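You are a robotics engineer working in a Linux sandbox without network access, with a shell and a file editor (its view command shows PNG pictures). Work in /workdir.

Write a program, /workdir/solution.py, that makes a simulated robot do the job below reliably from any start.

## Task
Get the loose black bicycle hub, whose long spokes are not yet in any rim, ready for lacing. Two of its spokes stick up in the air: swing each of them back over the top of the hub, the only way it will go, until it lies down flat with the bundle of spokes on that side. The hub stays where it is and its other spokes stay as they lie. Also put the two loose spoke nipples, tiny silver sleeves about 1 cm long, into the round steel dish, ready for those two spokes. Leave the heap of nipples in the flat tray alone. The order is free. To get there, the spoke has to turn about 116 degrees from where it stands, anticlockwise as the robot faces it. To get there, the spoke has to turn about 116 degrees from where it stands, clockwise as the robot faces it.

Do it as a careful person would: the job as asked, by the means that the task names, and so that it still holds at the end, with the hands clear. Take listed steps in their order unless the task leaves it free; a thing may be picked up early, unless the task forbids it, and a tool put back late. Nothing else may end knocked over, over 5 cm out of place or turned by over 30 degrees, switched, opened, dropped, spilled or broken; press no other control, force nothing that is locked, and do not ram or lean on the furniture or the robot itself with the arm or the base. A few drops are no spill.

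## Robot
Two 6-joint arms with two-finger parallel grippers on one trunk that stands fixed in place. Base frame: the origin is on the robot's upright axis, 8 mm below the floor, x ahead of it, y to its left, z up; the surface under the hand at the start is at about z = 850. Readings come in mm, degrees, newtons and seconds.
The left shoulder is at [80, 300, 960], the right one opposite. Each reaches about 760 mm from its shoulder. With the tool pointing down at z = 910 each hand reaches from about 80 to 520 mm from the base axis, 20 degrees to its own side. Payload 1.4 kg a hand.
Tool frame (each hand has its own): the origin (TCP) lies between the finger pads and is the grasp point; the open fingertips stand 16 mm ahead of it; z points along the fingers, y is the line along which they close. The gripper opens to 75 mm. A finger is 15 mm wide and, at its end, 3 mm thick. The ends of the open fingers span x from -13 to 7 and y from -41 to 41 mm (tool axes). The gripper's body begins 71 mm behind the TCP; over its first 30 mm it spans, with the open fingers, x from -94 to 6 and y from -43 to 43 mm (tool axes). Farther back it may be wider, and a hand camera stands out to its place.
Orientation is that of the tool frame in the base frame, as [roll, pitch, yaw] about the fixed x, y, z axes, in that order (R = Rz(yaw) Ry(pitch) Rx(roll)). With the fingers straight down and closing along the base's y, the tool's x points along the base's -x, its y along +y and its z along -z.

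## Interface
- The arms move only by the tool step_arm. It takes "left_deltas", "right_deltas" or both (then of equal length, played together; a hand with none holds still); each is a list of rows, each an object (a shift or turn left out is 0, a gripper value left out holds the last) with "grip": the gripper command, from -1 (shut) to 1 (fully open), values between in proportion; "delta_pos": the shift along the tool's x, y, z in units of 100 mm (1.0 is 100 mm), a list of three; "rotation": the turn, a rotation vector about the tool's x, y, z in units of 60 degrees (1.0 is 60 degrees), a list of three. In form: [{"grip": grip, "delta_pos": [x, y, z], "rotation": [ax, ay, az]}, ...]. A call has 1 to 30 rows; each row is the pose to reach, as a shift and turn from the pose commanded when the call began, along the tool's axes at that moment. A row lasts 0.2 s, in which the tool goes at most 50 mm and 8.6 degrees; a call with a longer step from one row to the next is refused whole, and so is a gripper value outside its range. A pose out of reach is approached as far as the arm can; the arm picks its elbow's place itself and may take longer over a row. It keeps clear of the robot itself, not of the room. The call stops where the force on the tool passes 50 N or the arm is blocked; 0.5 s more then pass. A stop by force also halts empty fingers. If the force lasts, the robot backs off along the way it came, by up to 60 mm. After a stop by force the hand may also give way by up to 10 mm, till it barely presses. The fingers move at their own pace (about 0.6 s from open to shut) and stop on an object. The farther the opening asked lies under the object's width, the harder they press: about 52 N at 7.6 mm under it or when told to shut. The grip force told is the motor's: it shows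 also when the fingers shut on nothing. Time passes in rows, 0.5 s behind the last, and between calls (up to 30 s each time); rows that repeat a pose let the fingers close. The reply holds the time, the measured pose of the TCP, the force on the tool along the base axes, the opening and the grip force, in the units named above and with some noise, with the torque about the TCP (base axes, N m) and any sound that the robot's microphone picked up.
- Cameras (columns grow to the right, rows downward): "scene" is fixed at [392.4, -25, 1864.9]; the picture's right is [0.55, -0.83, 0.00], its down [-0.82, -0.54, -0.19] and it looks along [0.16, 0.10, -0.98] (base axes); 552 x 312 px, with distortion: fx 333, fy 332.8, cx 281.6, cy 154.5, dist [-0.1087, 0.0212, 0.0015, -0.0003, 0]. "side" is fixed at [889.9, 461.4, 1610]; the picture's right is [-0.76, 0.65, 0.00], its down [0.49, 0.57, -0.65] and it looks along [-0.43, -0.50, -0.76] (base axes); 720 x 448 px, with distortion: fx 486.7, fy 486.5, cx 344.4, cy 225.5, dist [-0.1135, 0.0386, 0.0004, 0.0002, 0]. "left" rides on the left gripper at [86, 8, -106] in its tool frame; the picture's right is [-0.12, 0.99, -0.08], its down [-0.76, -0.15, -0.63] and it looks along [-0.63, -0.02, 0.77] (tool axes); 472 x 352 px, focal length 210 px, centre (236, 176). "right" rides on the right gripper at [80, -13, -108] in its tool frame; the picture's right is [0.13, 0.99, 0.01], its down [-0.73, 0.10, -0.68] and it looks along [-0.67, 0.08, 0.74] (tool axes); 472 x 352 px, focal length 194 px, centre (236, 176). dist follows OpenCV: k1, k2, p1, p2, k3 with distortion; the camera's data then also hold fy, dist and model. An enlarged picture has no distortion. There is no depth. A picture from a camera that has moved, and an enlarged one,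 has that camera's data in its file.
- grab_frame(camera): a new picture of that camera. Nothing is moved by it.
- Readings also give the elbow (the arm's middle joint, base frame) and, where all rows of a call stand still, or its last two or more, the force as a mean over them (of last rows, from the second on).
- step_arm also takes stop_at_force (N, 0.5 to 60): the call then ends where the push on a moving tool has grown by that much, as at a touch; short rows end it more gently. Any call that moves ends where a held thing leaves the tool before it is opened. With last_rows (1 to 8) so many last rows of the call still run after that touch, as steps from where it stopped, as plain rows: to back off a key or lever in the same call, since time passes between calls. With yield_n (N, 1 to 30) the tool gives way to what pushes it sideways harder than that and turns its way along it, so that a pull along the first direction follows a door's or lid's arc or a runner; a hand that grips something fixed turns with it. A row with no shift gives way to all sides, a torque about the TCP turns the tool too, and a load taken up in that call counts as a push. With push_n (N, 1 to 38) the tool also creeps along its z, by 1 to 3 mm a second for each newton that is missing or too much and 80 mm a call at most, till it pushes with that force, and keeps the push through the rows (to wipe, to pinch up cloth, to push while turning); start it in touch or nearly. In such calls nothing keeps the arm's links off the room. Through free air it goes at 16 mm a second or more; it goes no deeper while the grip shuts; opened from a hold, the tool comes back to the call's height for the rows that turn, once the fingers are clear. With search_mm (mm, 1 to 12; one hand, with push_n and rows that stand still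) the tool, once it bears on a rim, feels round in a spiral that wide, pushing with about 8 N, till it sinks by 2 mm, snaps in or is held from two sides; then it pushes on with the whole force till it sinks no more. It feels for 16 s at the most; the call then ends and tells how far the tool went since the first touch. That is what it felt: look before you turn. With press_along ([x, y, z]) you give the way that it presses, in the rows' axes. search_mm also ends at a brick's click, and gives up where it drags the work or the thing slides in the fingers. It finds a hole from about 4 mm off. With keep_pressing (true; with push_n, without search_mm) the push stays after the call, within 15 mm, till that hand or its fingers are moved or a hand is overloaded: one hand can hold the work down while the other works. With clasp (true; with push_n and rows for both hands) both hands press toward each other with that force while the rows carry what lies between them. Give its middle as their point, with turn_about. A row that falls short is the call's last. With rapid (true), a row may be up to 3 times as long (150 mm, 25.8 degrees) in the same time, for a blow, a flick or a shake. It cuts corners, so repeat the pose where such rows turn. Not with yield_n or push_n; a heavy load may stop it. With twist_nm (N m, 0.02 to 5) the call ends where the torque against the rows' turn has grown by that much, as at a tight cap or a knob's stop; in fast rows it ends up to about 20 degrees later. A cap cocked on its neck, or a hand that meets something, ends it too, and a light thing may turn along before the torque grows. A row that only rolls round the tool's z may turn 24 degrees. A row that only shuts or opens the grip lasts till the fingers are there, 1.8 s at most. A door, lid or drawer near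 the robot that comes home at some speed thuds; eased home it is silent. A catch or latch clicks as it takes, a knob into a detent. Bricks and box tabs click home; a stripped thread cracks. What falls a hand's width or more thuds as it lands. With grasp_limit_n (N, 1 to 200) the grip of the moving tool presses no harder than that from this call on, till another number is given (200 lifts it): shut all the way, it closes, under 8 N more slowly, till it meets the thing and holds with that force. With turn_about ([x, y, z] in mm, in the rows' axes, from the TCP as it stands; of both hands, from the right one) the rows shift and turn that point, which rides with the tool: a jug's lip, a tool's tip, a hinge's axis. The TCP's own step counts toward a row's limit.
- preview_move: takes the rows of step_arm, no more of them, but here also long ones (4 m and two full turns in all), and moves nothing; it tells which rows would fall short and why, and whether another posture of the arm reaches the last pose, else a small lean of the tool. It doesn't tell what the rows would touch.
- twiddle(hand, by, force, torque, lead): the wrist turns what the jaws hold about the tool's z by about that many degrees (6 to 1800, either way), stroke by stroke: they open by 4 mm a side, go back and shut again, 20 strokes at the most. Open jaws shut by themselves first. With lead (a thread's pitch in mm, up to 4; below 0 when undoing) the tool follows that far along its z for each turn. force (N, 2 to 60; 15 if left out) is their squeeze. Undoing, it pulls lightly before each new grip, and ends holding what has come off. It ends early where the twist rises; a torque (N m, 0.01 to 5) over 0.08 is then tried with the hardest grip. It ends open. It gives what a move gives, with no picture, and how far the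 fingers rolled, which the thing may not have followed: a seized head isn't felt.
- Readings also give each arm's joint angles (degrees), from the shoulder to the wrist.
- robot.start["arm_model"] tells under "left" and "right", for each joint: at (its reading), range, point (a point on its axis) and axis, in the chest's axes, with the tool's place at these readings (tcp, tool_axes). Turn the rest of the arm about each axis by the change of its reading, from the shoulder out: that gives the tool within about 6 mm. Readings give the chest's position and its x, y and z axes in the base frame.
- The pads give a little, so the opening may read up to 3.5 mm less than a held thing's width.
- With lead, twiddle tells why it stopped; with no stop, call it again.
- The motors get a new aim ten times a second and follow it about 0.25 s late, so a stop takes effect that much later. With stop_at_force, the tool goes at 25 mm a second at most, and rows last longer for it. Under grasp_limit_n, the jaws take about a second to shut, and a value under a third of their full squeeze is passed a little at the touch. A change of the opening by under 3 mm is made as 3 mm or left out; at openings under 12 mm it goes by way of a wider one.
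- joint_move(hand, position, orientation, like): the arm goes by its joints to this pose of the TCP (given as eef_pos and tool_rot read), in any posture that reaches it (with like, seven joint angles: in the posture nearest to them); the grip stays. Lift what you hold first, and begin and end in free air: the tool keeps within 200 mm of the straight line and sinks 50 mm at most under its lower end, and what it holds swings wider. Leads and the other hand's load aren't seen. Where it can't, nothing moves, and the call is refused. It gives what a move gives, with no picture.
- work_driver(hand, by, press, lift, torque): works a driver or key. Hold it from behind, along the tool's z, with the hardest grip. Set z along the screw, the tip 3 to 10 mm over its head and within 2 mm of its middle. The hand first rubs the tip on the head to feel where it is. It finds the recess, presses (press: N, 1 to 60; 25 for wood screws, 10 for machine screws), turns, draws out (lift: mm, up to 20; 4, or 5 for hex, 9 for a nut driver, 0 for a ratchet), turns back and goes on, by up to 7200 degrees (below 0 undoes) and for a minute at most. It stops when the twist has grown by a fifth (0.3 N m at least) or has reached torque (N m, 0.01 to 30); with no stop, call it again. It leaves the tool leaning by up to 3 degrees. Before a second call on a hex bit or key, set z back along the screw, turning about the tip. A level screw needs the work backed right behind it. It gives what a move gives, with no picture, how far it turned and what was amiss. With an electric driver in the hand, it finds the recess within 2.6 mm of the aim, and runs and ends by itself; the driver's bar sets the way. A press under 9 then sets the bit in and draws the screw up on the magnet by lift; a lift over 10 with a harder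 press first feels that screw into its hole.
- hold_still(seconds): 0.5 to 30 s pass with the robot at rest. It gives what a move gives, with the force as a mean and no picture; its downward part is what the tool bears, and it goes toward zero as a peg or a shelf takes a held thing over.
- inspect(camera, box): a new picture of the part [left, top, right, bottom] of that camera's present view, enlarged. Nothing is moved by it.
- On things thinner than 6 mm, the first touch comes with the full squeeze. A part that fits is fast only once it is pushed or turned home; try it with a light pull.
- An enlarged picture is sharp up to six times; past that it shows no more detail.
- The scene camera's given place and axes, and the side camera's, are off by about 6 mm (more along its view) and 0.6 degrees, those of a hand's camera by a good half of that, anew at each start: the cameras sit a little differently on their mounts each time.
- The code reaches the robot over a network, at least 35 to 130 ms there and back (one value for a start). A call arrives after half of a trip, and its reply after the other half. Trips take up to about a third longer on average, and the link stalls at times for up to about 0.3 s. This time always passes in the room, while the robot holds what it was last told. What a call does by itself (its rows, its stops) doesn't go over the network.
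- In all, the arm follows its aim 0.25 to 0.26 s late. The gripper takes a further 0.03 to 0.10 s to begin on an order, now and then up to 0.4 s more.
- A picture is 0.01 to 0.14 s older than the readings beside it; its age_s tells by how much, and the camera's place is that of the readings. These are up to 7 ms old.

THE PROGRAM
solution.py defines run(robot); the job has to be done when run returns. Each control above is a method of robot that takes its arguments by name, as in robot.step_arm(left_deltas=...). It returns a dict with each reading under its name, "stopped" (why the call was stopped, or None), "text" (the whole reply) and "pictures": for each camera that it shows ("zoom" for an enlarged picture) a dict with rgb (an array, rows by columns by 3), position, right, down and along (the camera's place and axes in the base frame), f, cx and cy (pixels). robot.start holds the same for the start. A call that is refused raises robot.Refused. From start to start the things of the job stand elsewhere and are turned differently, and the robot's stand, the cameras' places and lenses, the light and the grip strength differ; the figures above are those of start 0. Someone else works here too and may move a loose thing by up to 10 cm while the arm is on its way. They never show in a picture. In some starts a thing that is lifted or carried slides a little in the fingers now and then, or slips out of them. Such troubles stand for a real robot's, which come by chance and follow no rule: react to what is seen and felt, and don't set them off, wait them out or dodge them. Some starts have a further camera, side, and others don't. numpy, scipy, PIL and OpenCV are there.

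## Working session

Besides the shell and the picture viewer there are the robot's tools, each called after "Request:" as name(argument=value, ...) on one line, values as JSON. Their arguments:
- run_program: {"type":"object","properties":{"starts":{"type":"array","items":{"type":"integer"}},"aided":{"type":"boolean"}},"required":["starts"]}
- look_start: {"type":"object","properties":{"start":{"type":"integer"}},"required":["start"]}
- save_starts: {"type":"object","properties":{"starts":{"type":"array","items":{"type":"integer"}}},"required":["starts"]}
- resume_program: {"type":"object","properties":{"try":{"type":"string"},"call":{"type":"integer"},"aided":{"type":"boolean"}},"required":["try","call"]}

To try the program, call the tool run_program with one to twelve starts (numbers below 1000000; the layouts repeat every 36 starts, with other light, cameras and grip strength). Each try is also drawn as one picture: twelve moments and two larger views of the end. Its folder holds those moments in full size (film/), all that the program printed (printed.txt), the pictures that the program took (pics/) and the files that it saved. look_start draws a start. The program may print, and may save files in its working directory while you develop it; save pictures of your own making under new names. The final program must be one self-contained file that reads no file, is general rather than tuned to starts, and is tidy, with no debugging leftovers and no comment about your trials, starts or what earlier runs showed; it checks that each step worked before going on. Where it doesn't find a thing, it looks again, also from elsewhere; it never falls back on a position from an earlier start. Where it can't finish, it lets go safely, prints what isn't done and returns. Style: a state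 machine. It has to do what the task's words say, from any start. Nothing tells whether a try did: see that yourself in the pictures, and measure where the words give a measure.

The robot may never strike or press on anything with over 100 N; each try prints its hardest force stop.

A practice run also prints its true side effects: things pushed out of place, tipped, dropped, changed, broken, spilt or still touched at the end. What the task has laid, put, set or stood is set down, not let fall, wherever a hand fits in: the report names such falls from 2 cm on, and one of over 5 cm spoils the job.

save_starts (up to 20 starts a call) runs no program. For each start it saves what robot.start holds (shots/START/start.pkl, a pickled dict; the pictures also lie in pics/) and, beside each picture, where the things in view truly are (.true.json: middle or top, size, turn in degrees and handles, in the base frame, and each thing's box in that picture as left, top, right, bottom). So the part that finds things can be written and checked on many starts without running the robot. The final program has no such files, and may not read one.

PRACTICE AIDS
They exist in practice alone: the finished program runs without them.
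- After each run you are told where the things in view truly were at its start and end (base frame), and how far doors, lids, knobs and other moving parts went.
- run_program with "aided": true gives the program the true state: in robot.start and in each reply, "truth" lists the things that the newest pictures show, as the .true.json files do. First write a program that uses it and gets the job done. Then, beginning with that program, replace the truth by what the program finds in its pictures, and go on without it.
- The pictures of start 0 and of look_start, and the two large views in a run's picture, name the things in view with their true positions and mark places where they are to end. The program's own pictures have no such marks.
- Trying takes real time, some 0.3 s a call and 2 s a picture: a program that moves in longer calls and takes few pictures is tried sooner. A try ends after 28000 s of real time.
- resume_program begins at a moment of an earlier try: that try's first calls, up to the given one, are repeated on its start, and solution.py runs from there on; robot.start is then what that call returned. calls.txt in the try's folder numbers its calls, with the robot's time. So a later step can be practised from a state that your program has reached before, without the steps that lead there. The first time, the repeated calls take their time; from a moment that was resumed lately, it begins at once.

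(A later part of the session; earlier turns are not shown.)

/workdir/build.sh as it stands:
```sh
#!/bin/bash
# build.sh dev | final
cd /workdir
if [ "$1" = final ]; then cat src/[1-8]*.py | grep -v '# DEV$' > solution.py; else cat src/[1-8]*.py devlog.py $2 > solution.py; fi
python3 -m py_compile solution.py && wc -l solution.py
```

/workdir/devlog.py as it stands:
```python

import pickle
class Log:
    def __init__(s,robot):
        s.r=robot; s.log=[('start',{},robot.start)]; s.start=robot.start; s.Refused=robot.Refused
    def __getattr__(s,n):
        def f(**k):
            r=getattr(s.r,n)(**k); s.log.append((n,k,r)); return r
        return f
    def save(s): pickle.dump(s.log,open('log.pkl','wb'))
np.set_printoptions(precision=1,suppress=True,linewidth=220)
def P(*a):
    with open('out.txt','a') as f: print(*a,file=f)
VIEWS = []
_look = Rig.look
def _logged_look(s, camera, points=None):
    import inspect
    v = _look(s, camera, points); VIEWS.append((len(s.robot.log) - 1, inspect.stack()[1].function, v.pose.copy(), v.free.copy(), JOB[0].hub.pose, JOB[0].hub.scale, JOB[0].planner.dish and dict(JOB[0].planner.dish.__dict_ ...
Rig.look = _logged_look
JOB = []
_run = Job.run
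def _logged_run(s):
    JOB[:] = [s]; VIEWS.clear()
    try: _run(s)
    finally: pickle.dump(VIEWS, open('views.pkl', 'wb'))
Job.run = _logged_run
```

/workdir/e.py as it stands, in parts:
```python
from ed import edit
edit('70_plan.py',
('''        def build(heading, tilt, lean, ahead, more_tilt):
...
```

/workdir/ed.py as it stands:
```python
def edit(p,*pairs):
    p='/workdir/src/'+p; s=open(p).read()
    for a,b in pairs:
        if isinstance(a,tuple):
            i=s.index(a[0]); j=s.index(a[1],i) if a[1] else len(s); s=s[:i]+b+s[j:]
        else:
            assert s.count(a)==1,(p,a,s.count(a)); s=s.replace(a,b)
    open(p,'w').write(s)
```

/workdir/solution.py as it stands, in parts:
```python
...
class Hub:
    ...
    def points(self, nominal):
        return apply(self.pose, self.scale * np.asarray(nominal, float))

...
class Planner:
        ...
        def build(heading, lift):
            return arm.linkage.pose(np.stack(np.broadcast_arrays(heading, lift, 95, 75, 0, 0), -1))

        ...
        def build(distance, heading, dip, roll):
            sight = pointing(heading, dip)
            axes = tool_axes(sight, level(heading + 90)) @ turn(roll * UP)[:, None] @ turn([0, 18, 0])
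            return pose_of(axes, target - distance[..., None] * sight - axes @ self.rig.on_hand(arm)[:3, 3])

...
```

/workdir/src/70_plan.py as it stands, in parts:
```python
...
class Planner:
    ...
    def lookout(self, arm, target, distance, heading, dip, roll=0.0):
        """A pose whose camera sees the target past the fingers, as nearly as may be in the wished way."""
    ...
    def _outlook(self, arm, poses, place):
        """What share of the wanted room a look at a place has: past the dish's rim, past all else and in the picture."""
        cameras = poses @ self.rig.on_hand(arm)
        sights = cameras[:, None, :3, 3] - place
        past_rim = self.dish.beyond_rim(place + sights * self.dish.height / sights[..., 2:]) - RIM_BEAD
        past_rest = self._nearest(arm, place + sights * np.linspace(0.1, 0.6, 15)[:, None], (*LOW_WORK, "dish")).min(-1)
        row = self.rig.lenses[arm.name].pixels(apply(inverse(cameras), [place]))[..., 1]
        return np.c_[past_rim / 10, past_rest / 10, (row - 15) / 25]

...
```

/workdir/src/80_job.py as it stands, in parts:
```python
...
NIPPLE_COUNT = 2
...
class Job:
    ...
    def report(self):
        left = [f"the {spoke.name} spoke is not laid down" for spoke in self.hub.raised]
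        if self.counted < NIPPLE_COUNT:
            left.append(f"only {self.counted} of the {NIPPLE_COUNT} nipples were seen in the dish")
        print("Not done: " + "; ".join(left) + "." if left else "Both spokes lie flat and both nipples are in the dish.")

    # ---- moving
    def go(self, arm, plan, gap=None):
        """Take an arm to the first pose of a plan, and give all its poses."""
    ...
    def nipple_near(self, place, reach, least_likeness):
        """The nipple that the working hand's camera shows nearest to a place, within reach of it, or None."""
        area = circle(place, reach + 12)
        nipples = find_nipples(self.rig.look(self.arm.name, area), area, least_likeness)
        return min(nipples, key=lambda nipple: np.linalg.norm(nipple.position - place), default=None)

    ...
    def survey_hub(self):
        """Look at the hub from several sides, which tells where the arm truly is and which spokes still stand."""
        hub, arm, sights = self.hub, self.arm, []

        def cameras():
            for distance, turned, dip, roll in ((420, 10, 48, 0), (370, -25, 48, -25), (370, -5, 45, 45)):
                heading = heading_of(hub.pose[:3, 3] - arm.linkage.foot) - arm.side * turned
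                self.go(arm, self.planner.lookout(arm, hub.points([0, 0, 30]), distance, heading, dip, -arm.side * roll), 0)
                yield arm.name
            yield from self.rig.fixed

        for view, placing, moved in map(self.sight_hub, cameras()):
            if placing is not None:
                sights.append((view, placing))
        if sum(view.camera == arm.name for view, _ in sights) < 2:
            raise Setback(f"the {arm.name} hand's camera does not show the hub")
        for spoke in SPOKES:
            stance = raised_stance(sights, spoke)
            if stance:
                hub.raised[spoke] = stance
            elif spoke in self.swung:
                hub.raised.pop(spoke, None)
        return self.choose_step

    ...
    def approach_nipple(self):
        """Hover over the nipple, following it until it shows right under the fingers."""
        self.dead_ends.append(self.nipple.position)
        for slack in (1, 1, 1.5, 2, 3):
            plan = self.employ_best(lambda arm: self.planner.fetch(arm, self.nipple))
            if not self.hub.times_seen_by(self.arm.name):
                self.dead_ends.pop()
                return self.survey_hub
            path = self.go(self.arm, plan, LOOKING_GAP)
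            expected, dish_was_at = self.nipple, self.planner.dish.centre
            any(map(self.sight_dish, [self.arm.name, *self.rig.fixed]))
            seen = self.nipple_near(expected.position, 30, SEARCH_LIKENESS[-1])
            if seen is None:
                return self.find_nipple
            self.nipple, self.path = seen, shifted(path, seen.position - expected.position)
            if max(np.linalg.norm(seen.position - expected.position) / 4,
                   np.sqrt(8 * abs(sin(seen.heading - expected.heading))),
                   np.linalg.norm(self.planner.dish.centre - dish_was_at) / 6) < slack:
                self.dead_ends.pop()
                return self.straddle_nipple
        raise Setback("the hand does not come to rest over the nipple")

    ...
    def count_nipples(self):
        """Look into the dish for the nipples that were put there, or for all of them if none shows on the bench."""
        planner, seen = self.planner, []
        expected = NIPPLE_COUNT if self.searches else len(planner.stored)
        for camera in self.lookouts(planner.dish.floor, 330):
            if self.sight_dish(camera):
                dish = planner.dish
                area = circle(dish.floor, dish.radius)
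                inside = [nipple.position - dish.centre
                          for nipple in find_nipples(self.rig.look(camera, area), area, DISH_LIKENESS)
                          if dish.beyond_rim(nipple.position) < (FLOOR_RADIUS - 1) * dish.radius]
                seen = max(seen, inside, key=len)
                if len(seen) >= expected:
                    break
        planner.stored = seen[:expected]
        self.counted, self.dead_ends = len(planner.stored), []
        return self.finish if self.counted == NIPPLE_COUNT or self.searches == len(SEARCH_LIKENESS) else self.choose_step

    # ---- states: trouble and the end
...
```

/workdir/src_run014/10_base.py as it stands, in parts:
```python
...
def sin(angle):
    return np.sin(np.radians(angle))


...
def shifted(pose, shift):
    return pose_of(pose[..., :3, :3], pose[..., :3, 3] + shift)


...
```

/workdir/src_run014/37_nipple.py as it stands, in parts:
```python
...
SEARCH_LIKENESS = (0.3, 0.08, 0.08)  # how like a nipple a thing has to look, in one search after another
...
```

View /workdir/v/a.png

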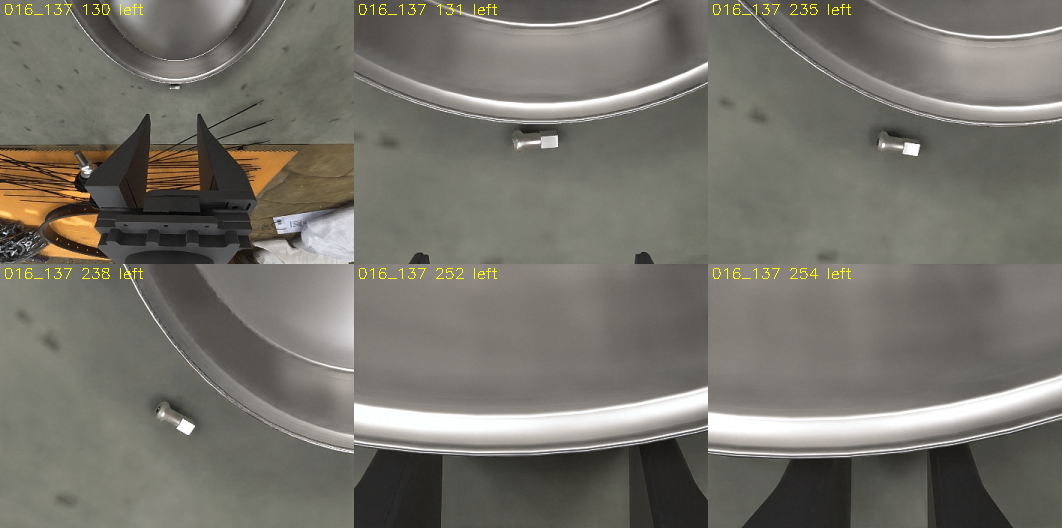

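```bash
cd /workdir && cat t26.py && python3 - <<'E'
from ed import edit
edit('70_plan.py',('np.c_[past_rim / 10,','np.c_[past_rim / 14,'))
edit('80_job.py',('''            seen = self.nipple_near(expected.position, 30, SEARCH_LIKENESS[-1])
            if seen is None:
                return self.find_nipple
            self.nipple, self.path = seen, shifted(path, seen.position - expected.position)
            if max(np.linalg.norm(seen.position - expected.position) / 4,
                   np.sqrt(8 * abs(sin(seen.heading - expected.heading))),
                   np.linalg.norm(self.planner.dish.centre - dish_was_at) / 6) < slack:
''','''            dish_shift = np.linalg.norm(self.planner.dish.centre - dish_was_at)
            seen = self.nipple_near(expected.position, 30, SEARCH_LIKENESS[-1])
            if seen is None and dish_shift > 4 * slack:
                continue  # the rim may hide it
            if seen is None:
                return self.find_nipple
            self.nipple, self.path = seen, shifted(path, seen.position - expected.position)
            if max(np.linalg.norm(seen.position - expected.position) / 4, dish_shift / 6,
                   np.sqrt(8 * abs(sin(seen.heading - expected.heading)))) < slack:
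'''))
E
./build.sh dev && time python3 t26.py 'list(range(36))' 2>&1 | cut -c1-170 | tail -80
```

```text
from dev import *
def desc(a,p,pl):
    R=p[-1][:3,:3]; return '%s h%4.0f t%3.0f l%3.0f m%3.0f cl%3.0f'%(a.name[0],heading_of(R[:,1]),-np.degrees(np.arcsin(R[2,0])),np.degrees(np.arcsin(R[2,1])),a.margin(p).min(),pl.clearance(a,p,24,LOW_WORK).min())
for s in (eval(sys.argv[1]) if len(sys.argv)>1 else range(36)):
    rig,hub,pl=world(s); hub.raised={}; t0=time.time(); line=f'{s:2d} '; pl.arms=[]; pl.dish.radius-=2.5; pl.dish.height-=2; cs=[]
    for xy in ([(-188.5,-106),(-178,145)] if hub.scale>.96 else [(-185,-131),(-174,121)]):
        for a in rig.arms.values(): put(a,pl.rest(a)[0][0])
        n=Nipple(hub.points([*xy,-33.2]),hub.heading+90,1,-UP)
        (p,c),a=min(((pl.pinch(a,n),a) for a in rig.arms.values()),key=lambda r:r[0][1]); put(a,p[1])
        q,c2=pl.deposit(a,a.pose); o=apply(q[-1],[0,0,16])-pl.dish.centre
        line+='| %4.1f %s > %4.1f %s %s'%(c,desc(a,p,pl),c2,desc(a,q,pl),o[:2].round()); pl.stored.append(o); cs+=[c,c2]
    if max(cs)>1.5: print(line)
1668 solution.py
 0 | 15.4 r h   3 t-19 l  2 m 13 cl 12 > 18.7 r h  70 t 21 l  5 m 14 cl 20 [  3. -28.]|  3.6 l h  87 t 15 l -0 m 14 cl 32 >  2.1 l h  84 t 11 l -1 m 14 cl 24 [10. 22.]
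 1 |  0.0 r h  87 t  0 l -0 m 25 cl 21 >  0.5 r h  89 t  4 l -0 m 31 cl 15 [  8. -13.]|  0.1 l h  87 t  0 l -0 m 24 cl 16 >  6.2 l h  92 t 12 l -1 m 47 cl 14 [ 1. 22.]
 2 |  0.0 l h  92 t  0 l  0 m 23 cl 21 >  0.2 l h  94 t  2 l -0 m 54 cl 15 [  6. -16.]|  1.3 l h  91 t -5 l -0 m 29 cl 12 >  4.4 l h 136 t  8 l  0 m 50 cl 15 [18. 10.]
 3 |  2.2 r h  94 t 12 l  0 m 14 cl 28 >  2.6 r h  99 t 12 l  1 m 14 cl 25 [  7. -23.]|  3.6 l h  94 t 10 l -2 m 13 cl 14 >  2.7 l h  88 t 12 l -1 m 14 cl 24 [ 7. 23.]
 4 |  0.1 r h  96 t  0 l  0 m 24 cl 20 >  0.2 r h  98 t  2 l -0 m 27 cl 15 [ 11. -14.]|  0.0 l h  96 t  0 l  0 m 36 cl 16 >  3.7 l h 138 t  6 l  0 m 39 cl 15 [16. 18.]
 5 |  1.6 r h  86 t 10 l  0 m 14 cl 37 > 10.1 r h 110 t 23 l  2 m 14 cl 15 [  4. -22.]|  0.6 l h  86 t  6 l -0 m 15 cl 20 >  1.4 l h  85 t  6 l  2 m 25 cl 15 [21. 13.]
 6 |  0.0 r h  84 t  0 l -0 m 25 cl 22 >  2.3 r h  82 t 10 l  2 m 14 cl 15 [  3. -20.]|  0.1 l h  84 t  0 l -0 m 26 cl 17 >  3.2 l h 121 t  7 l  0 m 46 cl 15 [19.  6.]
 7 |  0.0 r h  89 t  0 l -0 m 34 cl 22 >  0.5 r h 103 t  1 l -1 m 31 cl 15 [ 13. -15.]|  0.0 l h  89 t  0 l -0 m 39 cl 17 >  4.2 l h  95 t -2 l  1 m 42 cl 14 [ 2. 21.]
 8 |  0.1 r h  96 t  0 l -0 m 29 cl 20 >  0.2 r h  93 t  2 l  0 m 15 cl 15 [  3. -17.]|  5.3 l h-176 t -5 l  0 m 15 cl 19 >  0.6 l h 167 t  2 l  0 m 15 cl 16 [ 3. 17.]
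 9 |  0.0 r h  86 t  0 l -0 m 40 cl 22 >  0.0 r h  87 t  0 l -0 m 29 cl 15 [ -0. -20.]|  5.2 l h 174 t -5 l  0 m 15 cl 21 >  0.4 l h 159 t  2 l  0 m 15 cl 16 [ 5. 18.]
11 |  1.9 r h  89 t 11 l  0 m 14 cl 28 >  4.9 r h  99 t 16 l  1 m 14 cl 22 [  0. -27.]|  5.4 l h-180 t -6 l -1 m 14 cl 25 >  1.7 l h 168 t -1 l -3 m 13 cl 16 [ 7. 21.]
12 |  0.0 r h  85 t  0 l  0 m 23 cl 22 >  0.4 r h  88 t  3 l -0 m 24 cl 15 [  8. -15.]|  0.1 l h  85 t  0 l  0 m 26 cl 18 >  3.6 l h  91 t  9 l -1 m 47 cl 14 [ 7. 22.]
14 |  8.4 r h  -1 t-11 l -0 m 14 cl 16 >  0.5 r h  14 t  3 l -0 m 15 cl 16 [  1. -20.]|  0.1 l h  84 t  2 l -0 m 15 cl 17 >  0.9 l h  87 t  7 l -1 m 15 cl 18 [ 5. 21.]
15 |  6.4 r h 175 t 10 l -0 m 16 cl 12 >  3.0 r h 166 t 12 l -2 m 14 cl 27 [ -4. -24.]|  1.7 l h  86 t 10 l -0 m 14 cl 28 >  4.8 l h  79 t 17 l -1 m 14 cl 18 [-2. 24.]
17 |  0.0 l h 132 t  0 l -0 m 43 cl 22 >  0.6 l h 148 t -2 l -1 m 28 cl 15 [20. -7.]| 24.9 l h 125 t-11 l  9 m 41 cl 10 >  2.4 l h 114 t -3 l  1 m 28 cl 14 [-9. 21.]
18 |  0.3 r h  91 t  1 l  1 m 15 cl 15 >  2.2 r h  91 t 11 l  1 m 15 cl 19 [  2. -23.]|  0.0 l h  91 t  0 l  0 m 32 cl 15 >  0.1 l h  89 t  1 l  0 m 32 cl 15 [ 4. 19.]
19 |  1.3 r h  90 t  9 l  0 m 15 cl 36 >  1.8 r h  93 t 10 l  1 m 14 cl 16 [  9. -19.]|  0.3 l h  90 t  4 l -0 m 15 cl 20 >  1.0 l h  91 t  6 l -0 m 27 cl 15 [ 9. 18.]
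23 |  5.9 r h   5 t -6 l  2 m 13 cl 30 >  1.1 r h  14 t  0 l  2 m 13 cl 16 [ 10. -17.]|  1.3 l h  97 t  9 l -0 m 14 cl 25 >  3.2 l h  88 t 13 l -1 m 14 cl 19 [ 4. 24.]
24 |  0.9 r h  86 t  7 l  0 m 14 cl 34 >  2.6 r h  93 t 12 l  1 m 14 cl 23 [  4. -24.]|  5.0 l h  87 t  9 l -3 m 13 cl 14 >  1.3 l h  86 t  9 l -1 m 14 cl 20 [12. 20.]
25 |  0.0 r h  91 t  0 l  0 m 26 cl 21 >  0.2 r h  90 t  3 l  0 m 15 cl 15 [  4. -21.]|  4.3 l h-179 t -1 l  0 m 16 cl 18 >  0.4 l h 169 t  2 l -0 m 15 cl 16 [ 7. 17.]
27 |  8.3 r h   2 t-10 l -0 m 14 cl 22 >  0.5 r h  19 t  1 l -0 m 15 cl 16 [  4. -20.]|  0.1 l h  86 t  0 l  0 m 33 cl 17 >  0.0 l h  85 t  0 l  0 m 27 cl 15 [ 7. 20.]
28 |  1.1 r h  86 t  8 l  0 m 14 cl 35 >  1.7 r h  90 t 10 l  1 m 14 cl 21 [ 10. -22.]|  1.4 l h  86 t  9 l -0 m 14 cl 26 >  0.1 l h  86 t  2 l -0 m 15 cl 15 [18. 15.]
29 |  0.0 r h  85 t  0 l  0 m 21 cl 25 >  1.2 r h  87 t  7 l  2 m 14 cl 20 [  5. -24.]|  7.0 l h  87 t  1 l -1 m 13 cl 17 >  1.0 l h 101 t  1 l -1 m 26 cl 15 [27.  1.]
31 |  5.4 r h  88 t 18 l  1 m 14 cl 25 >  4.2 r h  97 t 15 l  2 m 14 cl 26 [ 10. -23.]|  3.3 l h  88 t 14 l -0 m 15 cl 31 >  0.8 l h  87 t  7 l -0 m 14 cl 21 [15. 20.]
32 |  0.4 r h  87 t  5 l  0 m 15 cl 30 >  4.3 r h  97 t 15 l  2 m 14 cl 25 [  7. -27.]|  0.2 l h  87 t  2 l -0 m 15 cl 21 >  0.0 l h  87 t  0 l -0 m 23 cl 16 [24.  9.]
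34 |  9.2 r h-175 t 16 l  1 m 26 cl 12 >  1.4 r h-177 t  8 l -1 m 14 cl 31 [  4. -24.]|  0.0 l h  94 t  0 l  0 m 24 cl 18 >  0.0 l h  94 t  0 l  0 m 20 cl 16 [ 3. 23.]
real	2m6.224s
user	2m4.724s
sys	0m1.131s
```

```bash
cd /workdir && cat > build.sh <<'E'
#!/bin/bash
# build.sh dev [extra.py] | final
cd /workdir
python3 - "$@" <<'P'
import glob, sys
parts = [open(f).read().strip('\n') for f in sorted(glob.glob('src/[1-8]*.py'))]
text = '\n\n\n'.join(parts) + '\n'
if sys.argv[1] == 'final':
    text = ''.join(l for l in text.splitlines(True) if not l.rstrip().endswith('# DEV'))
else:
    text += ''.join(open(f).read() for f in ['devlog.py', *sys.argv[2:]])
open('solution.py', 'w').write(text)
P
python3 -m py_compile solution.py && wc -l solution.py
E
./build.sh final; cat > lint.py <<'E'
import ast, re, collections, builtins
src=open('solution.py').read(); t=ast.parse(src)
for i,l in enumerate(src.splitlines(),1):
    if len(l)>120: print('long',i,len(l),l.strip()[:90])
    if l!=l.rstrip(): print('trail',i)
    if re.search(r'\bP\(|DEV|pickle|open\(|truth',l): print('left',i,l)
loads=collections.Counter(); stores={}
for n in ast.walk(t):
    if isinstance(n,ast.Name):
        if isinstance(n.ctx,ast.Load): loads[n.id]+=1
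        else: stores.setdefault(n.id,n.lineno)
    elif isinstance(n,ast.Attribute):
        if isinstance(n.ctx,ast.Load): loads[n.attr]+=1
        else: stores.setdefault(n.attr,n.lineno)
    elif isinstance(n,(ast.FunctionDef,ast.ClassDef)): stores.setdefault(n.name,n.lineno)
    elif isinstance(n,(ast.Import,ast.ImportFrom)):
        for a in n.names: stores.setdefault(a.asname or a.name,n.lineno)
    elif isinstance(n,ast.arg): stores.setdefault(n.arg,n.lineno)
print('unused',[(k,v) for k,v in stores.items() if not loads[k]])
print('undefined',{n.id for n in ast.walk(t) if isinstance(n,ast.Name) and n.id not in stores and not hasattr(builtins,n.id)})
for f in ast.walk(t):
    if isinstance(f,ast.FunctionDef):
        L={n.id for n in ast.walk(f) if isinstance(n,ast.Name) and isinstance(n.ctx,ast.Load)}
        S={n.id for n in ast.walk(f) if isinstance(n,ast.Name) and not isinstance(n.ctx,ast.Load)}|{a.arg for a in f.args.args}
        u=S-L-{'_','self'}
        if u: print('local unused',f.name,u)
E
python3 lint.py; python3 -m pyflakes solution.py 2>&1 | head; python3 -m pycodestyle --max-line-length=120 solution.py 2>&1 | head; tail -5 solution.py
```

```text
1622 solution.py
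long 1182 121 """What share of the wanted room a look at a place has: past the dish's rim, past all else
long 1275 121 print("Not done: " + "; ".join(left) + "." if left else "Both spokes lie flat and both nip
long 1460 124 self.go(arm, self.planner.lookout(arm, hub.points([0, 0, 30]), distance, heading, dip, -ar
long 1603 121 return self.finish if self.counted == NIPPLE_COUNT or self.searches == len(SEARCH_LIKENESS
unused [('__init__', 173), ('_', 536)]
undefined {'setback', 'refusal'}
local unused survey_hub {'moved'}
python3.13: No module named pyflakes
python3.13: No module named pycodestyle
        self.employ(None)


def run(robot):
    Job(robot).run()
```

```bash
cd /workdir && python3 - <<'E'
from ed import edit
edit('70_plan.py',('''"""What share of the wanted room a look at a place has: past the dish's rim, past all else and in the picture."""''','''"""What share of the wanted room a look at a place has: past the rim, past all else and in the picture."""'''))
edit('80_job.py',
('''        print("Not done: " + "; ".join(left) + "." if left else "Both spokes lie flat and both nipples are in the dish.")
''','''        if left:
            print(f"Not done: {'; '.join(left)}.")
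        else:
            print("Both spokes lie flat and both nipples are in the dish.")
'''),
('''                self.go(arm, self.planner.lookout(arm, hub.points([0, 0, 30]), distance, heading, dip, -arm.side * roll), 0)
''','''                plan = self.planner.lookout(arm, hub.points([0, 0, 30]), distance, heading, dip, -arm.side * roll)
                self.go(arm, plan, 0)
'''),
('for view, placing, moved in map(self.sight_hub, cameras()):','for view, placing, _ in map(self.sight_hub, cameras()):'),
('''        return self.finish if self.counted == NIPPLE_COUNT or self.searches == len(SEARCH_LIKENESS) else self.choose_step
''','''        if self.counted == NIPPLE_COUNT or self.searches == len(SEARCH_LIKENESS):
            return self.finish
        return self.choose_step
'''))
E
./build.sh final && python3 lint.py && cp solution.py final_v1.py; python3 -c "
for l in (19,21,22,23,24,25,26,28,30,32,33,35): print(l+144,end=' ')"
```

```text
1628 solution.py
unused [('__init__', 173), ('_', 536)]
undefined {'setback', 'refusal'}
163 165 166 167 168 169 170 172 174 176 177 179 
```

Request:
run_program(starts=[163,165,166,167,168,169,170,172,174,176,177,179])

```text
start 163: the program ran to its end; ended at 339 s after 200 calls; force stops 0; side effects: none; picture: runs/017_start163/film.png
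truly, at the start (base frame, mm): spoke middle [700.0, 11.0, 961.0], turned to -131.8 degrees (shut -132.0, open 132.0); spoke middle [652.0, 91.0, 954.0], turned to 131.8 degrees (shut -132.0, open 132.0); spoke nipple middle [488.0, -66.0, 809.0], turned -90.0 degrees; steel parts dish middle [402.0, 70.0, 830.0], turned 68.0 degrees; spoke middle [580.0, 178.0, 832.0], turned to 61.5 degrees (shut -132.0, open 132.0); spoke middle [596.0, 194.0, 826.0], turned to 17.8 degrees (shut -132.0, open 132.0); spoke middle [617.0, 197.0, 818.0], turned to -25.8 degrees (shut -132.0, open 132.0); spoke middle [637.0, 188.0, 815.0], turned to -68.9 degrees (shut -132.0, open 132.0); spoke middle [654.0, 202.0, 824.0], turned to -5.2 degrees (shut -132.0, open 132.0); spoke middle [651.0, 195.0, 817.0], turned to -48.1 degrees (shut -132.0, open 132.0); spoke middle [656.0, 198.0, 831.0], turned to 38.1 degrees (shut -132.0, open 132.0); spoke middle [648.0, 180.0, 814.0], turned to -89.2 degrees (shut -132.0, open 132.0); spoke middle [606.0, -107.0, 833.0], turned to -60.9 degrees (shut -132.0, open 132.0); spoke middle [659.0, 185.0, 837.0], turned to 80.3 degrees (shut -132.0, open 132.0); spoke middle [617.0, -119.0, 826.0], turned to -17.7 degrees (shut -132.0, open 132.0); spoke middle [595.0, -88.0, 835.0], turned to -102.4 degrees (shut -132.0, open 132.0)
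truly, at the end (base frame, mm): spoke middle [707.0, 202.0, 822.0], turned to -15.8 degrees (shut -132.0, open 132.0); spoke middle [658.0, -122.0, 824.0], turned to 4.9 degrees (shut -132.0, open 132.0); spoke nipple middle [419.0, 55.0, 824.0], turned -95.0 degrees; steel parts dish middle [402.0, 69.0, 830.0], turned 68.0 degrees; spoke nipple middle [404.0, 96.0, 824.0], turned -95.0 degrees; rear axle nut middle [368.0, -654.0, 811.0], turned -68.0 degrees
truly, parts that move: spoke turns from -132 (shut) to 132 (open) degrees: -131.8 at the start, -131.8 to -15.8 on the way, -15.8 at the end; spoke turns from -132 (shut) to 132 (open) degrees: 131.8 at the start, 4.9 to 131.8 on the way, 4.9 at the end; spoke turns from -132 (shut) to 132 (open) degrees: 61.5 at the start, 61.5 to 61.7 on the way, 61.7 at the end; spoke turns from -132 (shut) to 132 (open) degrees: 17.8 at the start, 17.8 to 17.8 on the way, 17.8 at the end; spoke turns from -132 (shut) to 132 (open) degrees: -25.8 at the start, -25.8 to -25.8 on the way, -25.8 at the end; spoke turns from -132 (shut) to 132 (open) degrees: -68.9 at the start, -68.9 to -68.6 on the way, -68.6 at the end; spoke turns from -132 (shut) to 132 (open) degrees: -5.2 at the start, -5.2 to -4.9 on the way, -4.9 at the end; spoke turns from -132 (shut) to 132 (open) degrees: -48.1 at the start, -48.1 to -47.8 on the way, -47.8 at the end
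Both spokes lie flat and both nipples are in the dish.

start 165: the program ran to its end; ended at 261 s after 177 calls; force stops 0; side effects: none; picture: runs/017_start165/film.png
truly, at the start (base frame, mm): spoke middle [595.0, -4.0, 895.0], turned to -131.8 degrees (shut -132.0, open 132.0); spoke middle [552.0, 70.0, 888.0], turned to 131.8 degrees (shut -132.0, open 132.0); steel parts dish middle [389.0, 29.0, 774.0], turned 2.0 degrees; spoke middle [487.0, 152.0, 776.0], turned to 61.4 degrees (shut -132.0, open 132.0); spoke middle [495.0, -94.0, 778.0], turned to -102.4 degrees (shut -132.0, open 132.0); spoke middle [505.0, -112.0, 776.0], turned to -60.9 degrees (shut -132.0, open 132.0); spoke middle [502.0, 167.0, 769.0], turned to 17.8 degrees (shut -132.0, open 132.0); spoke middle [515.0, -123.0, 769.0], turned to -17.8 degrees (shut -132.0, open 132.0); spoke middle [525.0, -122.0, 762.0], turned to 25.6 degrees (shut -132.0, open 132.0); spoke middle [522.0, 170.0, 762.0], turned to -25.9 degrees (shut -132.0, open 132.0); spoke middle [552.0, -123.0, 775.0], turned to -38.3 degrees (shut -132.0, open 132.0); spoke middle [556.0, -110.0, 780.0], turned to -80.5 degrees (shut -132.0, open 132.0); spoke middle [537.0, -113.0, 759.0], turned to 68.7 degrees (shut -132.0, open 132.0); spoke middle [540.0, 160.0, 759.0], turned to -68.9 degrees (shut -132.0, open 132.0); spoke middle [545.0, -119.0, 761.0], turned to 47.8 degrees (shut -132.0, open 132.0); spoke middle [561.0, 157.0, 780.0], turned to 80.3 degrees (shut -132.0, open 132.0)
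truly, at the end (base frame, mm): spoke middle [605.0, 172.0, 766.0], turned to -15.8 degrees (shut -132.0, open 132.0); spoke middle [552.0, -126.0, 768.0], turned to 4.8 degrees (shut -132.0, open 132.0); spoke nipple middle [350.0, 38.0, 769.0], turned -106.0 degrees; steel parts dish middle [349.0, 61.0, 774.0], turned 2.0 degrees; spoke nipple middle [359.0, 73.0, 769.0], turned -99.0 degrees; rear axle nut middle [269.0, -598.0, 756.0], turned -99.0 degrees; reflector bag middle [561.0, -472.0, 782.0], turned -91.0 degrees; front axle nut middle [368.0, -673.0, 756.0], turned -41.0 degrees; spoke key middle [430.0, -648.0, 756.0], turned -81.0 degrees
truly, parts that move: spoke turns from -132 (shut) to 132 (open) degrees: -131.8 at the start, -131.8 to -131.8 on the way, -131.8 at the end; spoke turns from -132 (shut) to 132 (open) degrees: 131.8 at the start, 4.8 to 131.8 on the way, 4.8 at the end; spoke turns from -132 (shut) to 132 (open) degrees: 61.4 at the start, 61.4 to 61.4 on the way, 61.4 at the end; spoke turns from -132 (shut) to 132 (open) degrees: -102.4 at the start, -102.4 to -102.4 on the way, -102.4 at the end; spoke turns from -132 (shut) to 132 (open) degrees: -60.9 at the start, -60.9 to -60.9 on the way, -60.9 at the end; spoke turns from -132 (shut) to 132 (open) degrees: 17.8 at the start, 17.8 to 17.8 on the way, 17.8 at the end; spoke turns from -132 (shut) to 132 (open) degrees: -17.8 at the start, -17.8 to -17.8 on the way, -17.8 at the end; spoke turns from -132 (shut) to 132 (open) degrees: 25.6 at the start, 25.5 to 25.6 on the way, 25.5 at the end
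Both spokes lie flat and both nipples are in the dish.

start 166: the program ran to its end; ended at 322 s after 204 calls; force stops 0; side effects: none; picture: runs/017_start166/film.png
truly, at the start (base frame, mm): spoke middle [652.0, 38.0, 979.0], turned to -131.8 degrees (shut -132.0, open 132.0); spoke middle [599.0, 115.0, 972.0], turned to 131.8 degrees (shut -132.0, open 132.0); spoke nipple middle [445.0, -52.0, 827.0], turned -86.0 degrees; steel parts dish middle [379.0, 58.0, 848.0], turned -20.0 degrees; spoke nipple middle [438.0, 199.0, 827.0], turned -86.0 degrees; spoke middle [521.0, 197.0, 850.0], turned to 61.5 degrees (shut -132.0, open 132.0); spoke middle [536.0, 215.0, 843.0], turned to 17.8 degrees (shut -132.0, open 132.0); spoke middle [557.0, 220.0, 835.0], turned to -25.9 degrees (shut -132.0, open 132.0); spoke middle [578.0, 211.0, 832.0], turned to -68.9 degrees (shut -132.0, open 132.0); spoke middle [593.0, 227.0, 841.0], turned to -5.2 degrees (shut -132.0, open 132.0); spoke middle [591.0, 219.0, 834.0], turned to -48.1 degrees (shut -132.0, open 132.0); spoke middle [596.0, 223.0, 849.0], turned to 38.1 degrees (shut -132.0, open 132.0); spoke middle [589.0, 204.0, 832.0], turned to -89.2 degrees (shut -132.0, open 132.0); spoke middle [600.0, 210.0, 854.0], turned to 80.3 degrees (shut -132.0, open 132.0); spoke middle [636.0, 228.0, 847.0], turned to 27.3 degrees (shut -132.0, open 132.0); spoke middle [633.0, 216.0, 853.0], turned to 69.9 degrees (shut -132.0, open 132.0)
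truly, at the end (base frame, mm): spoke middle [645.0, 230.0, 840.0], turned to -15.8 degrees (shut -132.0, open 132.0); spoke middle [610.0, -98.0, 842.0], turned to 4.9 degrees (shut -132.0, open 132.0); spoke nipple middle [364.0, 124.0, 843.0], turned -60.0 degrees; steel parts dish middle [358.0, 147.0, 848.0], turned -26.0 degrees; spoke nipple middle [378.0, 163.0, 843.0], turned -81.0 degrees; rear axle nut middle [426.0, -589.0, 829.0], turned -145.0 degrees; spoke middle [521.0, 197.0, 851.0], turned to 61.7 degrees (shut -132.0, open 132.0); front axle nut middle [375.0, -684.0, 829.0], turned -139.0 degrees; spoke middle [536.0, 214.0, 844.0], turned to 18.1 degrees (shut -132.0, open 132.0); spoke middle [557.0, 220.0, 836.0], turned to -25.6 degrees (shut -132.0, open 132.0); spoke middle [596.0, 223.0, 850.0], turned to 38.3 degrees (shut -132.0, open 132.0); spoke middle [593.0, 227.0, 842.0], turned to -4.9 degrees (shut -132.0, open 132.0); spoke middle [578.0, 211.0, 833.0], turned to -68.7 degrees (shut -132.0, open 132.0); reflector bag middle [652.0, -446.0, 856.0], turned -86.0 degrees; spoke key middle [528.0, -649.0, 829.0], turned -76.0 degrees; spoke middle [600.0, 210.0, 855.0], turned to 80.5 degrees (shut -132.0, open 132.0)
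truly, parts that move: spoke turns from -132 (shut) to 132 (open) degrees: -131.8 at the start, -131.8 to -131.8 on the way, -131.8 at the end; spoke turns from -132 (shut) to 132 (open) degrees: 131.8 at the start, 131.8 to 131.8 on the way, 131.8 at the end; spoke turns from -132 (shut) to 132 (open) degrees: 61.5 at the start, 61.5 to 61.5 on the way, 61.5 at the end; spoke turns from -132 (shut) to 132 (open) degrees: 17.8 at the start, 17.8 to 17.8 on the way, 17.8 at the end; spoke turns from -132 (shut) to 132 (open) degrees: -25.9 at the start, -25.9 to -25.6 on the way, -25.6 at the end; spoke turns from -132 (shut) to 132 (open) degrees: -68.9 at the start, -68.9 to -68.9 on the way, -68.9 at the end; spoke turns from -132 (shut) to 132 (open) degrees: -5.2 at the start, -5.2 to -5.2 on the way, -5.2 at the end; spoke turns from -132 (shut) to 132 (open) degrees: -48.1 at the start, -48.1 to -48.1 on the way, -48.1 at the end
Both spokes lie flat and both nipples are in the dish.

start 167: the program ran to its end; ended at 303 s after 186 calls; force stops 0; side effects: none; picture: runs/017_start167/film.png
truly, at the start (base frame, mm): spoke middle [718.0, -29.0, 993.0], turned to -131.8 degrees (shut -132.0, open 132.0); spoke middle [660.0, 47.0, 985.0], turned to 131.8 degrees (shut -132.0, open 132.0); steel parts dish middle [450.0, -29.0, 858.0], turned 98.0 degrees; spoke nipple middle [493.0, 124.0, 837.0], turned -83.0 degrees; spoke middle [592.0, 145.0, 854.0], turned to 17.7 degrees (shut -132.0, open 132.0); spoke middle [577.0, 127.0, 861.0], turned to 61.4 degrees (shut -132.0, open 132.0); spoke middle [613.0, 151.0, 846.0], turned to -25.9 degrees (shut -132.0, open 132.0); spoke middle [623.0, -141.0, 864.0], turned to -102.4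 degrees (shut -132.0, open 132.0); spoke middle [636.0, -159.0, 861.0], turned to -60.9 degrees (shut -132.0, open 132.0); spoke middle [648.0, -170.0, 854.0], turned to -17.8 degrees (shut -132.0, open 132.0); spoke middle [634.0, 143.0, 843.0], turned to -68.9 degrees (shut -132.0, open 132.0); spoke middle [649.0, 160.0, 852.0], turned to -5.2 degrees (shut -132.0, open 132.0); spoke middle [647.0, 152.0, 845.0], turned to -48.1 degrees (shut -132.0, open 132.0); spoke middle [652.0, 156.0, 860.0], turned to 38.1 degrees (shut -132.0, open 132.0); spoke middle [659.0, -168.0, 848.0], turned to 26.2 degrees (shut -132.0, open 132.0); spoke middle [646.0, 136.0, 842.0], turned to -89.2 degrees (shut -132.0, open 132.0)
truly, at the end (base frame, mm): spoke middle [706.0, 166.0, 851.0], turned to -15.8 degrees (shut -132.0, open 132.0); spoke middle [681.0, -169.0, 853.0], turned to 4.8 degrees (shut -132.0, open 132.0); spoke nipple middle [459.0, -45.0, 853.0], turned -75.0 degrees; steel parts dish middle [450.0, -29.0, 858.0], turned 98.0 degrees; spoke nipple middle [456.0, -4.0, 853.0], turned -92.0 degrees
truly, parts that move: spoke turns from -132 (shut) to 132 (open) degrees: -131.8 at the start, -131.8 to -131.8 on the way, -131.8 at the end; spoke turns from -132 (shut) to 132 (open) degrees: 131.8 at the start, 131.8 to 131.8 on the way, 131.8 at the end; spoke turns from -132 (shut) to 132 (open) degrees: 17.7 at the start, 17.7 to 17.7 on the way, 17.7 at the end; spoke turns from -132 (shut) to 132 (open) degrees: 61.4 at the start, 61.4 to 61.4 on the way, 61.4 at the end; spoke turns from -132 (shut) to 132 (open) degrees: -25.9 at the start, -25.9 to -25.6 on the way, -25.6 at the end; spoke turns from -132 (shut) to 132 (open) degrees: -102.4 at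 the start, -102.5 to -102.4 on the way, -102.5 at the end; spoke turns from -132 (shut) to 132 (open) degrees: -60.9 at the start, -60.9 to -60.9 on the way, -60.9 at the end; spoke turns from -132 (shut) to 132 (open) degrees: -17.8 at the start, -17.8 to -17.8 on the way, -17.8 at the end
Both spokes lie flat and both nipples are in the dish.

start 168: the program ran to its end; ended at 321 s after 220 calls; force stops 0; side effects: none; picture: runs/017_start168/film.png
truly, at the start (base frame, mm): spoke middle [699.0, -68.0, 1005.0], turned to -131.8 degrees (shut -132.0, open 132.0); spoke middle [656.0, 19.0, 997.0], turned to 131.8 degrees (shut -132.0, open 132.0); spoke nipple middle [475.0, -130.0, 847.0], turned -94.0 degrees; steel parts dish middle [433.0, 27.0, 867.0], turned -78.0 degrees; spoke nipple middle [505.0, 127.0, 847.0], turned -94.0 degrees; spoke middle [592.0, -182.0, 871.0], turned to -60.9 degrees (shut -132.0, open 132.0); spoke middle [602.0, -194.0, 864.0], turned to -17.7 degrees (shut -132.0, open 132.0); spoke middle [582.0, -161.0, 874.0], turned to -102.4 degrees (shut -132.0, open 132.0); spoke middle [613.0, -195.0, 857.0], turned to 26.2 degrees (shut -132.0, open 132.0); spoke middle [628.0, -185.0, 853.0], turned to 68.7 degrees (shut -132.0, open 132.0); spoke middle [636.0, -193.0, 855.0], turned to 47.8 degrees (shut -132.0, open 132.0); spoke middle [644.0, -197.0, 870.0], turned to -38.3 degrees (shut -132.0, open 132.0); spoke middle [589.0, 114.0, 871.0], turned to 61.4 degrees (shut -132.0, open 132.0); spoke middle [607.0, 129.0, 864.0], turned to 17.8 degrees (shut -132.0, open 132.0); spoke middle [649.0, -183.0, 876.0], turned to -80.5 degrees (shut -132.0, open 132.0); spoke middle [629.0, 131.0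, 856.0], turned to -25.9 degrees (shut -132.0, open 132.0)
truly, at the end (base frame, mm): spoke middle [719.0, 129.0, 861.0], turned to -15.8 degrees (shut -132.0, open 132.0); spoke middle [639.0, -201.0, 863.0], turned to 4.9 degrees (shut -132.0, open 132.0); spoke nipple middle [410.0, -65.0, 862.0], turned -95.0 degrees; steel parts dish middle [394.0, -48.0, 867.0], turned -78.0 degrees; spoke nipple middle [408.0, -27.0, 862.0], turned -97.0 degrees; rear axle nut middle [388.0, -723.0, 849.0], turned -147.0 degrees; reflector bag middle [629.0, -562.0, 878.0], turned -94.0 degrees; spoke middle [592.0, -182.0, 872.0], turned to -61.0 degrees (shut -132.0, open 132.0); spoke middle [582.0, -161.0, 875.0], turned to -102.5 degrees (shut -132.0, open 132.0); spoke middle [602.0, -194.0, 865.0], turned to -17.8 degrees (shut -132.0, open 132.0)
truly, parts that move: spoke turns from -132 (shut) to 132 (open) degrees: -131.8 at the start, -131.8 to -131.8 on the way, -131.8 at the end; spoke turns from -132 (shut) to 132 (open) degrees: 131.8 at the start, 4.9 to 131.8 on the way, 4.9 at the end; spoke turns from -132 (shut) to 132 (open) degrees: -60.9 at the start, -60.9 to -60.9 on the way, -60.9 at the end; spoke turns from -132 (shut) to 132 (open) degrees: -17.7 at the start, -17.7 to -17.7 on the way, -17.7 at the end; spoke turns from -132 (shut) to 132 (open) degrees: -102.4 at the start, -102.4 to -102.4 on the way, -102.4 at the end; spoke turns from -132 (shut) to 132 (open) degrees: 26.2 at the start, 26.2 to 26.2 on the way, 26.2 at the end; spoke turns from -132 (shut) to 132 (open) degrees: 68.7 at the start, 68.7 to 68.7 on the way, 68.7 at the end; spoke turns from -132 (shut) to 132 (open) degrees: 47.8 at the start, 47.8 to 47.8 on the way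, 47.8 at the end
Both spokes lie flat and both nipples are in the dish.

start 169: the program ran to its end; ended at 295 s after 176 calls; force stops 0; side effects: none; picture: runs/017_start169/film.png
truly, at the start (base frame, mm): spoke middle [604.0, 55.0, 876.0], turned to -131.8 degrees (shut -132.0, open 132.0); spoke middle [560.0, 127.0, 869.0], turned to 131.8 degrees (shut -132.0, open 132.0); spoke nipple middle [418.0, -39.0, 738.0], turned -89.0 degrees; steel parts dish middle [383.0, 94.0, 756.0], turned -164.0 degrees; spoke middle [494.0, 204.0, 759.0], turned to 61.5 degrees (shut -132.0, open 132.0); spoke middle [508.0, 219.0, 753.0], turned to 17.8 degrees (shut -132.0, open 132.0); spoke middle [527.0, 223.0, 746.0], turned to -25.8 degrees (shut -132.0, open 132.0); spoke middle [565.0, 212.0, 763.0], turned to 80.3 degrees (shut -132.0, open 132.0); spoke middle [545.0, 214.0, 743.0], turned to -68.9 degrees (shut -132.0, open 132.0); spoke middle [562.0, 224.0, 759.0], turned to 38.1 degrees (shut -132.0, open 132.0); spoke middle [560.0, 227.0, 751.0], turned to -5.2 degrees (shut -132.0, open 132.0); spoke middle [557.0, 220.0, 745.0], turned to -48.1 degrees (shut -132.0, open 132.0); spoke middle [555.0, 207.0, 743.0], turned to -89.2 degrees (shut -132.0, open 132.0); spoke middle [510.0, -35.0, 762.0], turned to -102.4 degrees (shut -132.0, open 132.0); spoke middle [595.0, 216.0, 762.0], turned to 69.9 degrees (shut -132.0, open 132.0); spoke middle [520.0, -52.0, 759.0], turned to -60.9 degrees (shut -132.0, open 132.0)
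truly, at the end (base frame, mm): spoke middle [606.0, 227.0, 750.0], turned to -15.8 degrees (shut -132.0, open 132.0); spoke middle [563.0, -65.0, 752.0], turned to 4.9 degrees (shut -132.0, open 132.0); spoke nipple middle [388.0, 72.0, 752.0], turned -89.0 degrees; steel parts dish middle [382.0, 93.0, 756.0], turned -164.0 degrees; spoke nipple middle [390.0, 112.0, 752.0], turned -97.0 degrees; front axle nut middle [326.0, -557.0, 740.0], turned -56.0 degrees; rear axle nut middle [381.0, -580.0, 740.0], turned -57.0 degrees; spoke key middle [464.0, -579.0, 755.0], turned -79.0 degrees; spoke middle [494.0, 204.0, 760.0], turned to 61.7 degrees (shut -132.0, open 132.0); spoke middle [508.0, 219.0, 754.0], turned to 18.0 degrees (shut -132.0, open 132.0); reflector bag middle [586.0, -402.0, 765.0], turned -89.0 degrees
truly, parts that move: spoke turns from -132 (shut) to 132 (open) degrees: -131.8 at the start, -131.8 to -15.8 on the way, -15.8 at the end; spoke turns from -132 (shut) to 132 (open) degrees: 131.8 at the start, 131.8 to 131.8 on the way, 131.8 at the end; spoke turns from -132 (shut) to 132 (open) degrees: 61.5 at the start, 61.5 to 61.5 on the way, 61.5 at the end; spoke turns from -132 (shut) to 132 (open) degrees: 17.8 at the start, 17.8 to 18 on the way, 18 at the end; spoke turns from -132 (shut) to 132 (open) degrees: -25.8 at the start, -25.8 to -25.8 on the way, -25.8 at the end; spoke turns from -132 (shut) to 132 (open) degrees: 80.3 at the start, 80.3 to 80.3 on the way, 80.3 at the end; spoke turns from -132 (shut) to 132 (open) degrees: -68.9 at the start, -68.9 to -68.9 on the way, -68.9 at the end; spoke turns from -132 (shut) to 132 (open) degrees: 38.1 at the start, 38.1 to 38.1 on the way, 38.1 at the end
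Both spokes lie flat and both nipples are in the dish.

start 170: the program ran to its end; ended at 288 s after 200 calls; force stops 0; side effects: none; picture: runs/017_start170/film.png
truly, at the start (base frame, mm): spoke middle [571.0, -7.0, 881.0], turned to -131.8 degrees (shut -132.0, open 132.0); spoke middle [532.0, 69.0, 875.0], turned to 131.8 degrees (shut -132.0, open 132.0); steel parts dish middle [356.0, 28.0, 758.0], turned -18.0 degrees; rear axle nut middle [240.0, -569.0, 744.0], turned -54.0 degrees; spoke middle [471.0, 153.0, 763.0], turned to 61.4 degrees (shut -132.0, open 132.0); spoke middle [487.0, 167.0, 757.0], turned to 17.8 degrees (shut -132.0, open 132.0); front axle nut middle [301.0, -633.0, 744.0], turned -122.0 degrees; spoke middle [506.0, 169.0, 750.0], turned to -25.9 degrees (shut -132.0, open 132.0); reflector bag middle [516.0, -470.0, 769.0], turned -94.0 degrees; spoke key middle [378.0, -639.0, 744.0], turned -84.0 degrees; spoke middle [524.0, 159.0, 747.0], turned to -68.9 degrees (shut -132.0, open 132.0); spoke middle [544.0, 155.0, 767.0], turned to 80.2 degrees (shut -132.0, open 132.0); spoke middle [542.0, 167.0, 762.0], turned to 38.1 degrees (shut -132.0, open 132.0); spoke middle [540.0, 171.0, 755.0], turned to -5.2 degrees (shut -132.0, open 132.0); spoke middle [533.0, 151.0, 746.0], turned to -89.2 degrees (shut -132.0, open 132.0); spoke middle [537.0, 164.0, 749.0], turned to -48.1 degrees (shut -132.0, open 132.0)
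truly, at the end (base frame, mm): spoke middle [586.0, 167.0, 754.0], turned to -15.8 degrees (shut -132.0, open 132.0); spoke middle [520.0, -126.0, 755.0], turned to 4.8 degrees (shut -132.0, open 132.0); spoke nipple middle [357.0, 7.0, 754.0], turned -93.0 degrees; steel parts dish middle [356.0, 28.0, 758.0], turned -18.0 degrees; spoke nipple middle [358.0, 52.0, 754.0], turned -98.0 degrees; rear axle nut middle [240.0, -569.0, 744.0], turned -54.0 degrees; reflector bag middle [516.0, -470.0, 769.0], turned -94.0 degrees; front axle nut middle [301.0, -633.0, 744.0], turned -122.0 degrees; spoke key middle [378.0, -639.0, 744.0], turned -84.0 degrees; spoke middle [471.0, 153.0, 763.0], turned to 61.7 degrees (shut -132.0, open 132.0)
truly, parts that move: spoke turns from -132 (shut) to 132 (open) degrees: -131.8 at the start, -131.8 to -131.8 on the way, -131.8 at the end; spoke turns from -132 (shut) to 132 (open) degrees: 131.8 at the start, 131.8 to 131.8 on the way, 131.8 at the end; spoke turns from -132 (shut) to 132 (open) degrees: 61.4 at the start, 61.4 to 61.4 on the way, 61.4 at the end; spoke turns from -132 (shut) to 132 (open) degrees: 17.8 at the start, 17.8 to 17.8 on the way, 17.8 at the end; spoke turns from -132 (shut) to 132 (open) degrees: -25.9 at the start, -25.9 to -25.9 on the way, -25.9 at the end; spoke turns from -132 (shut) to 132 (open) degrees: -68.9 at the start, -68.9 to -68.9 on the way, -68.9 at the end; spoke turns from -132 (shut) to 132 (open) degrees: 80.2 at the start, 80.2 to 80.2 on the way, 80.2 at the end; spoke turns from -132 (shut) to 132 (open) degrees: 38.1 at the start, 38.1 to 38.1 on the way, 38.1 at the end
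Both spokes lie flat and both nipples are in the dish.

start 172: the program ran to its end; ended at 332 s after 195 calls; force stops 0; side effects: none; picture: runs/017_start172/film.png
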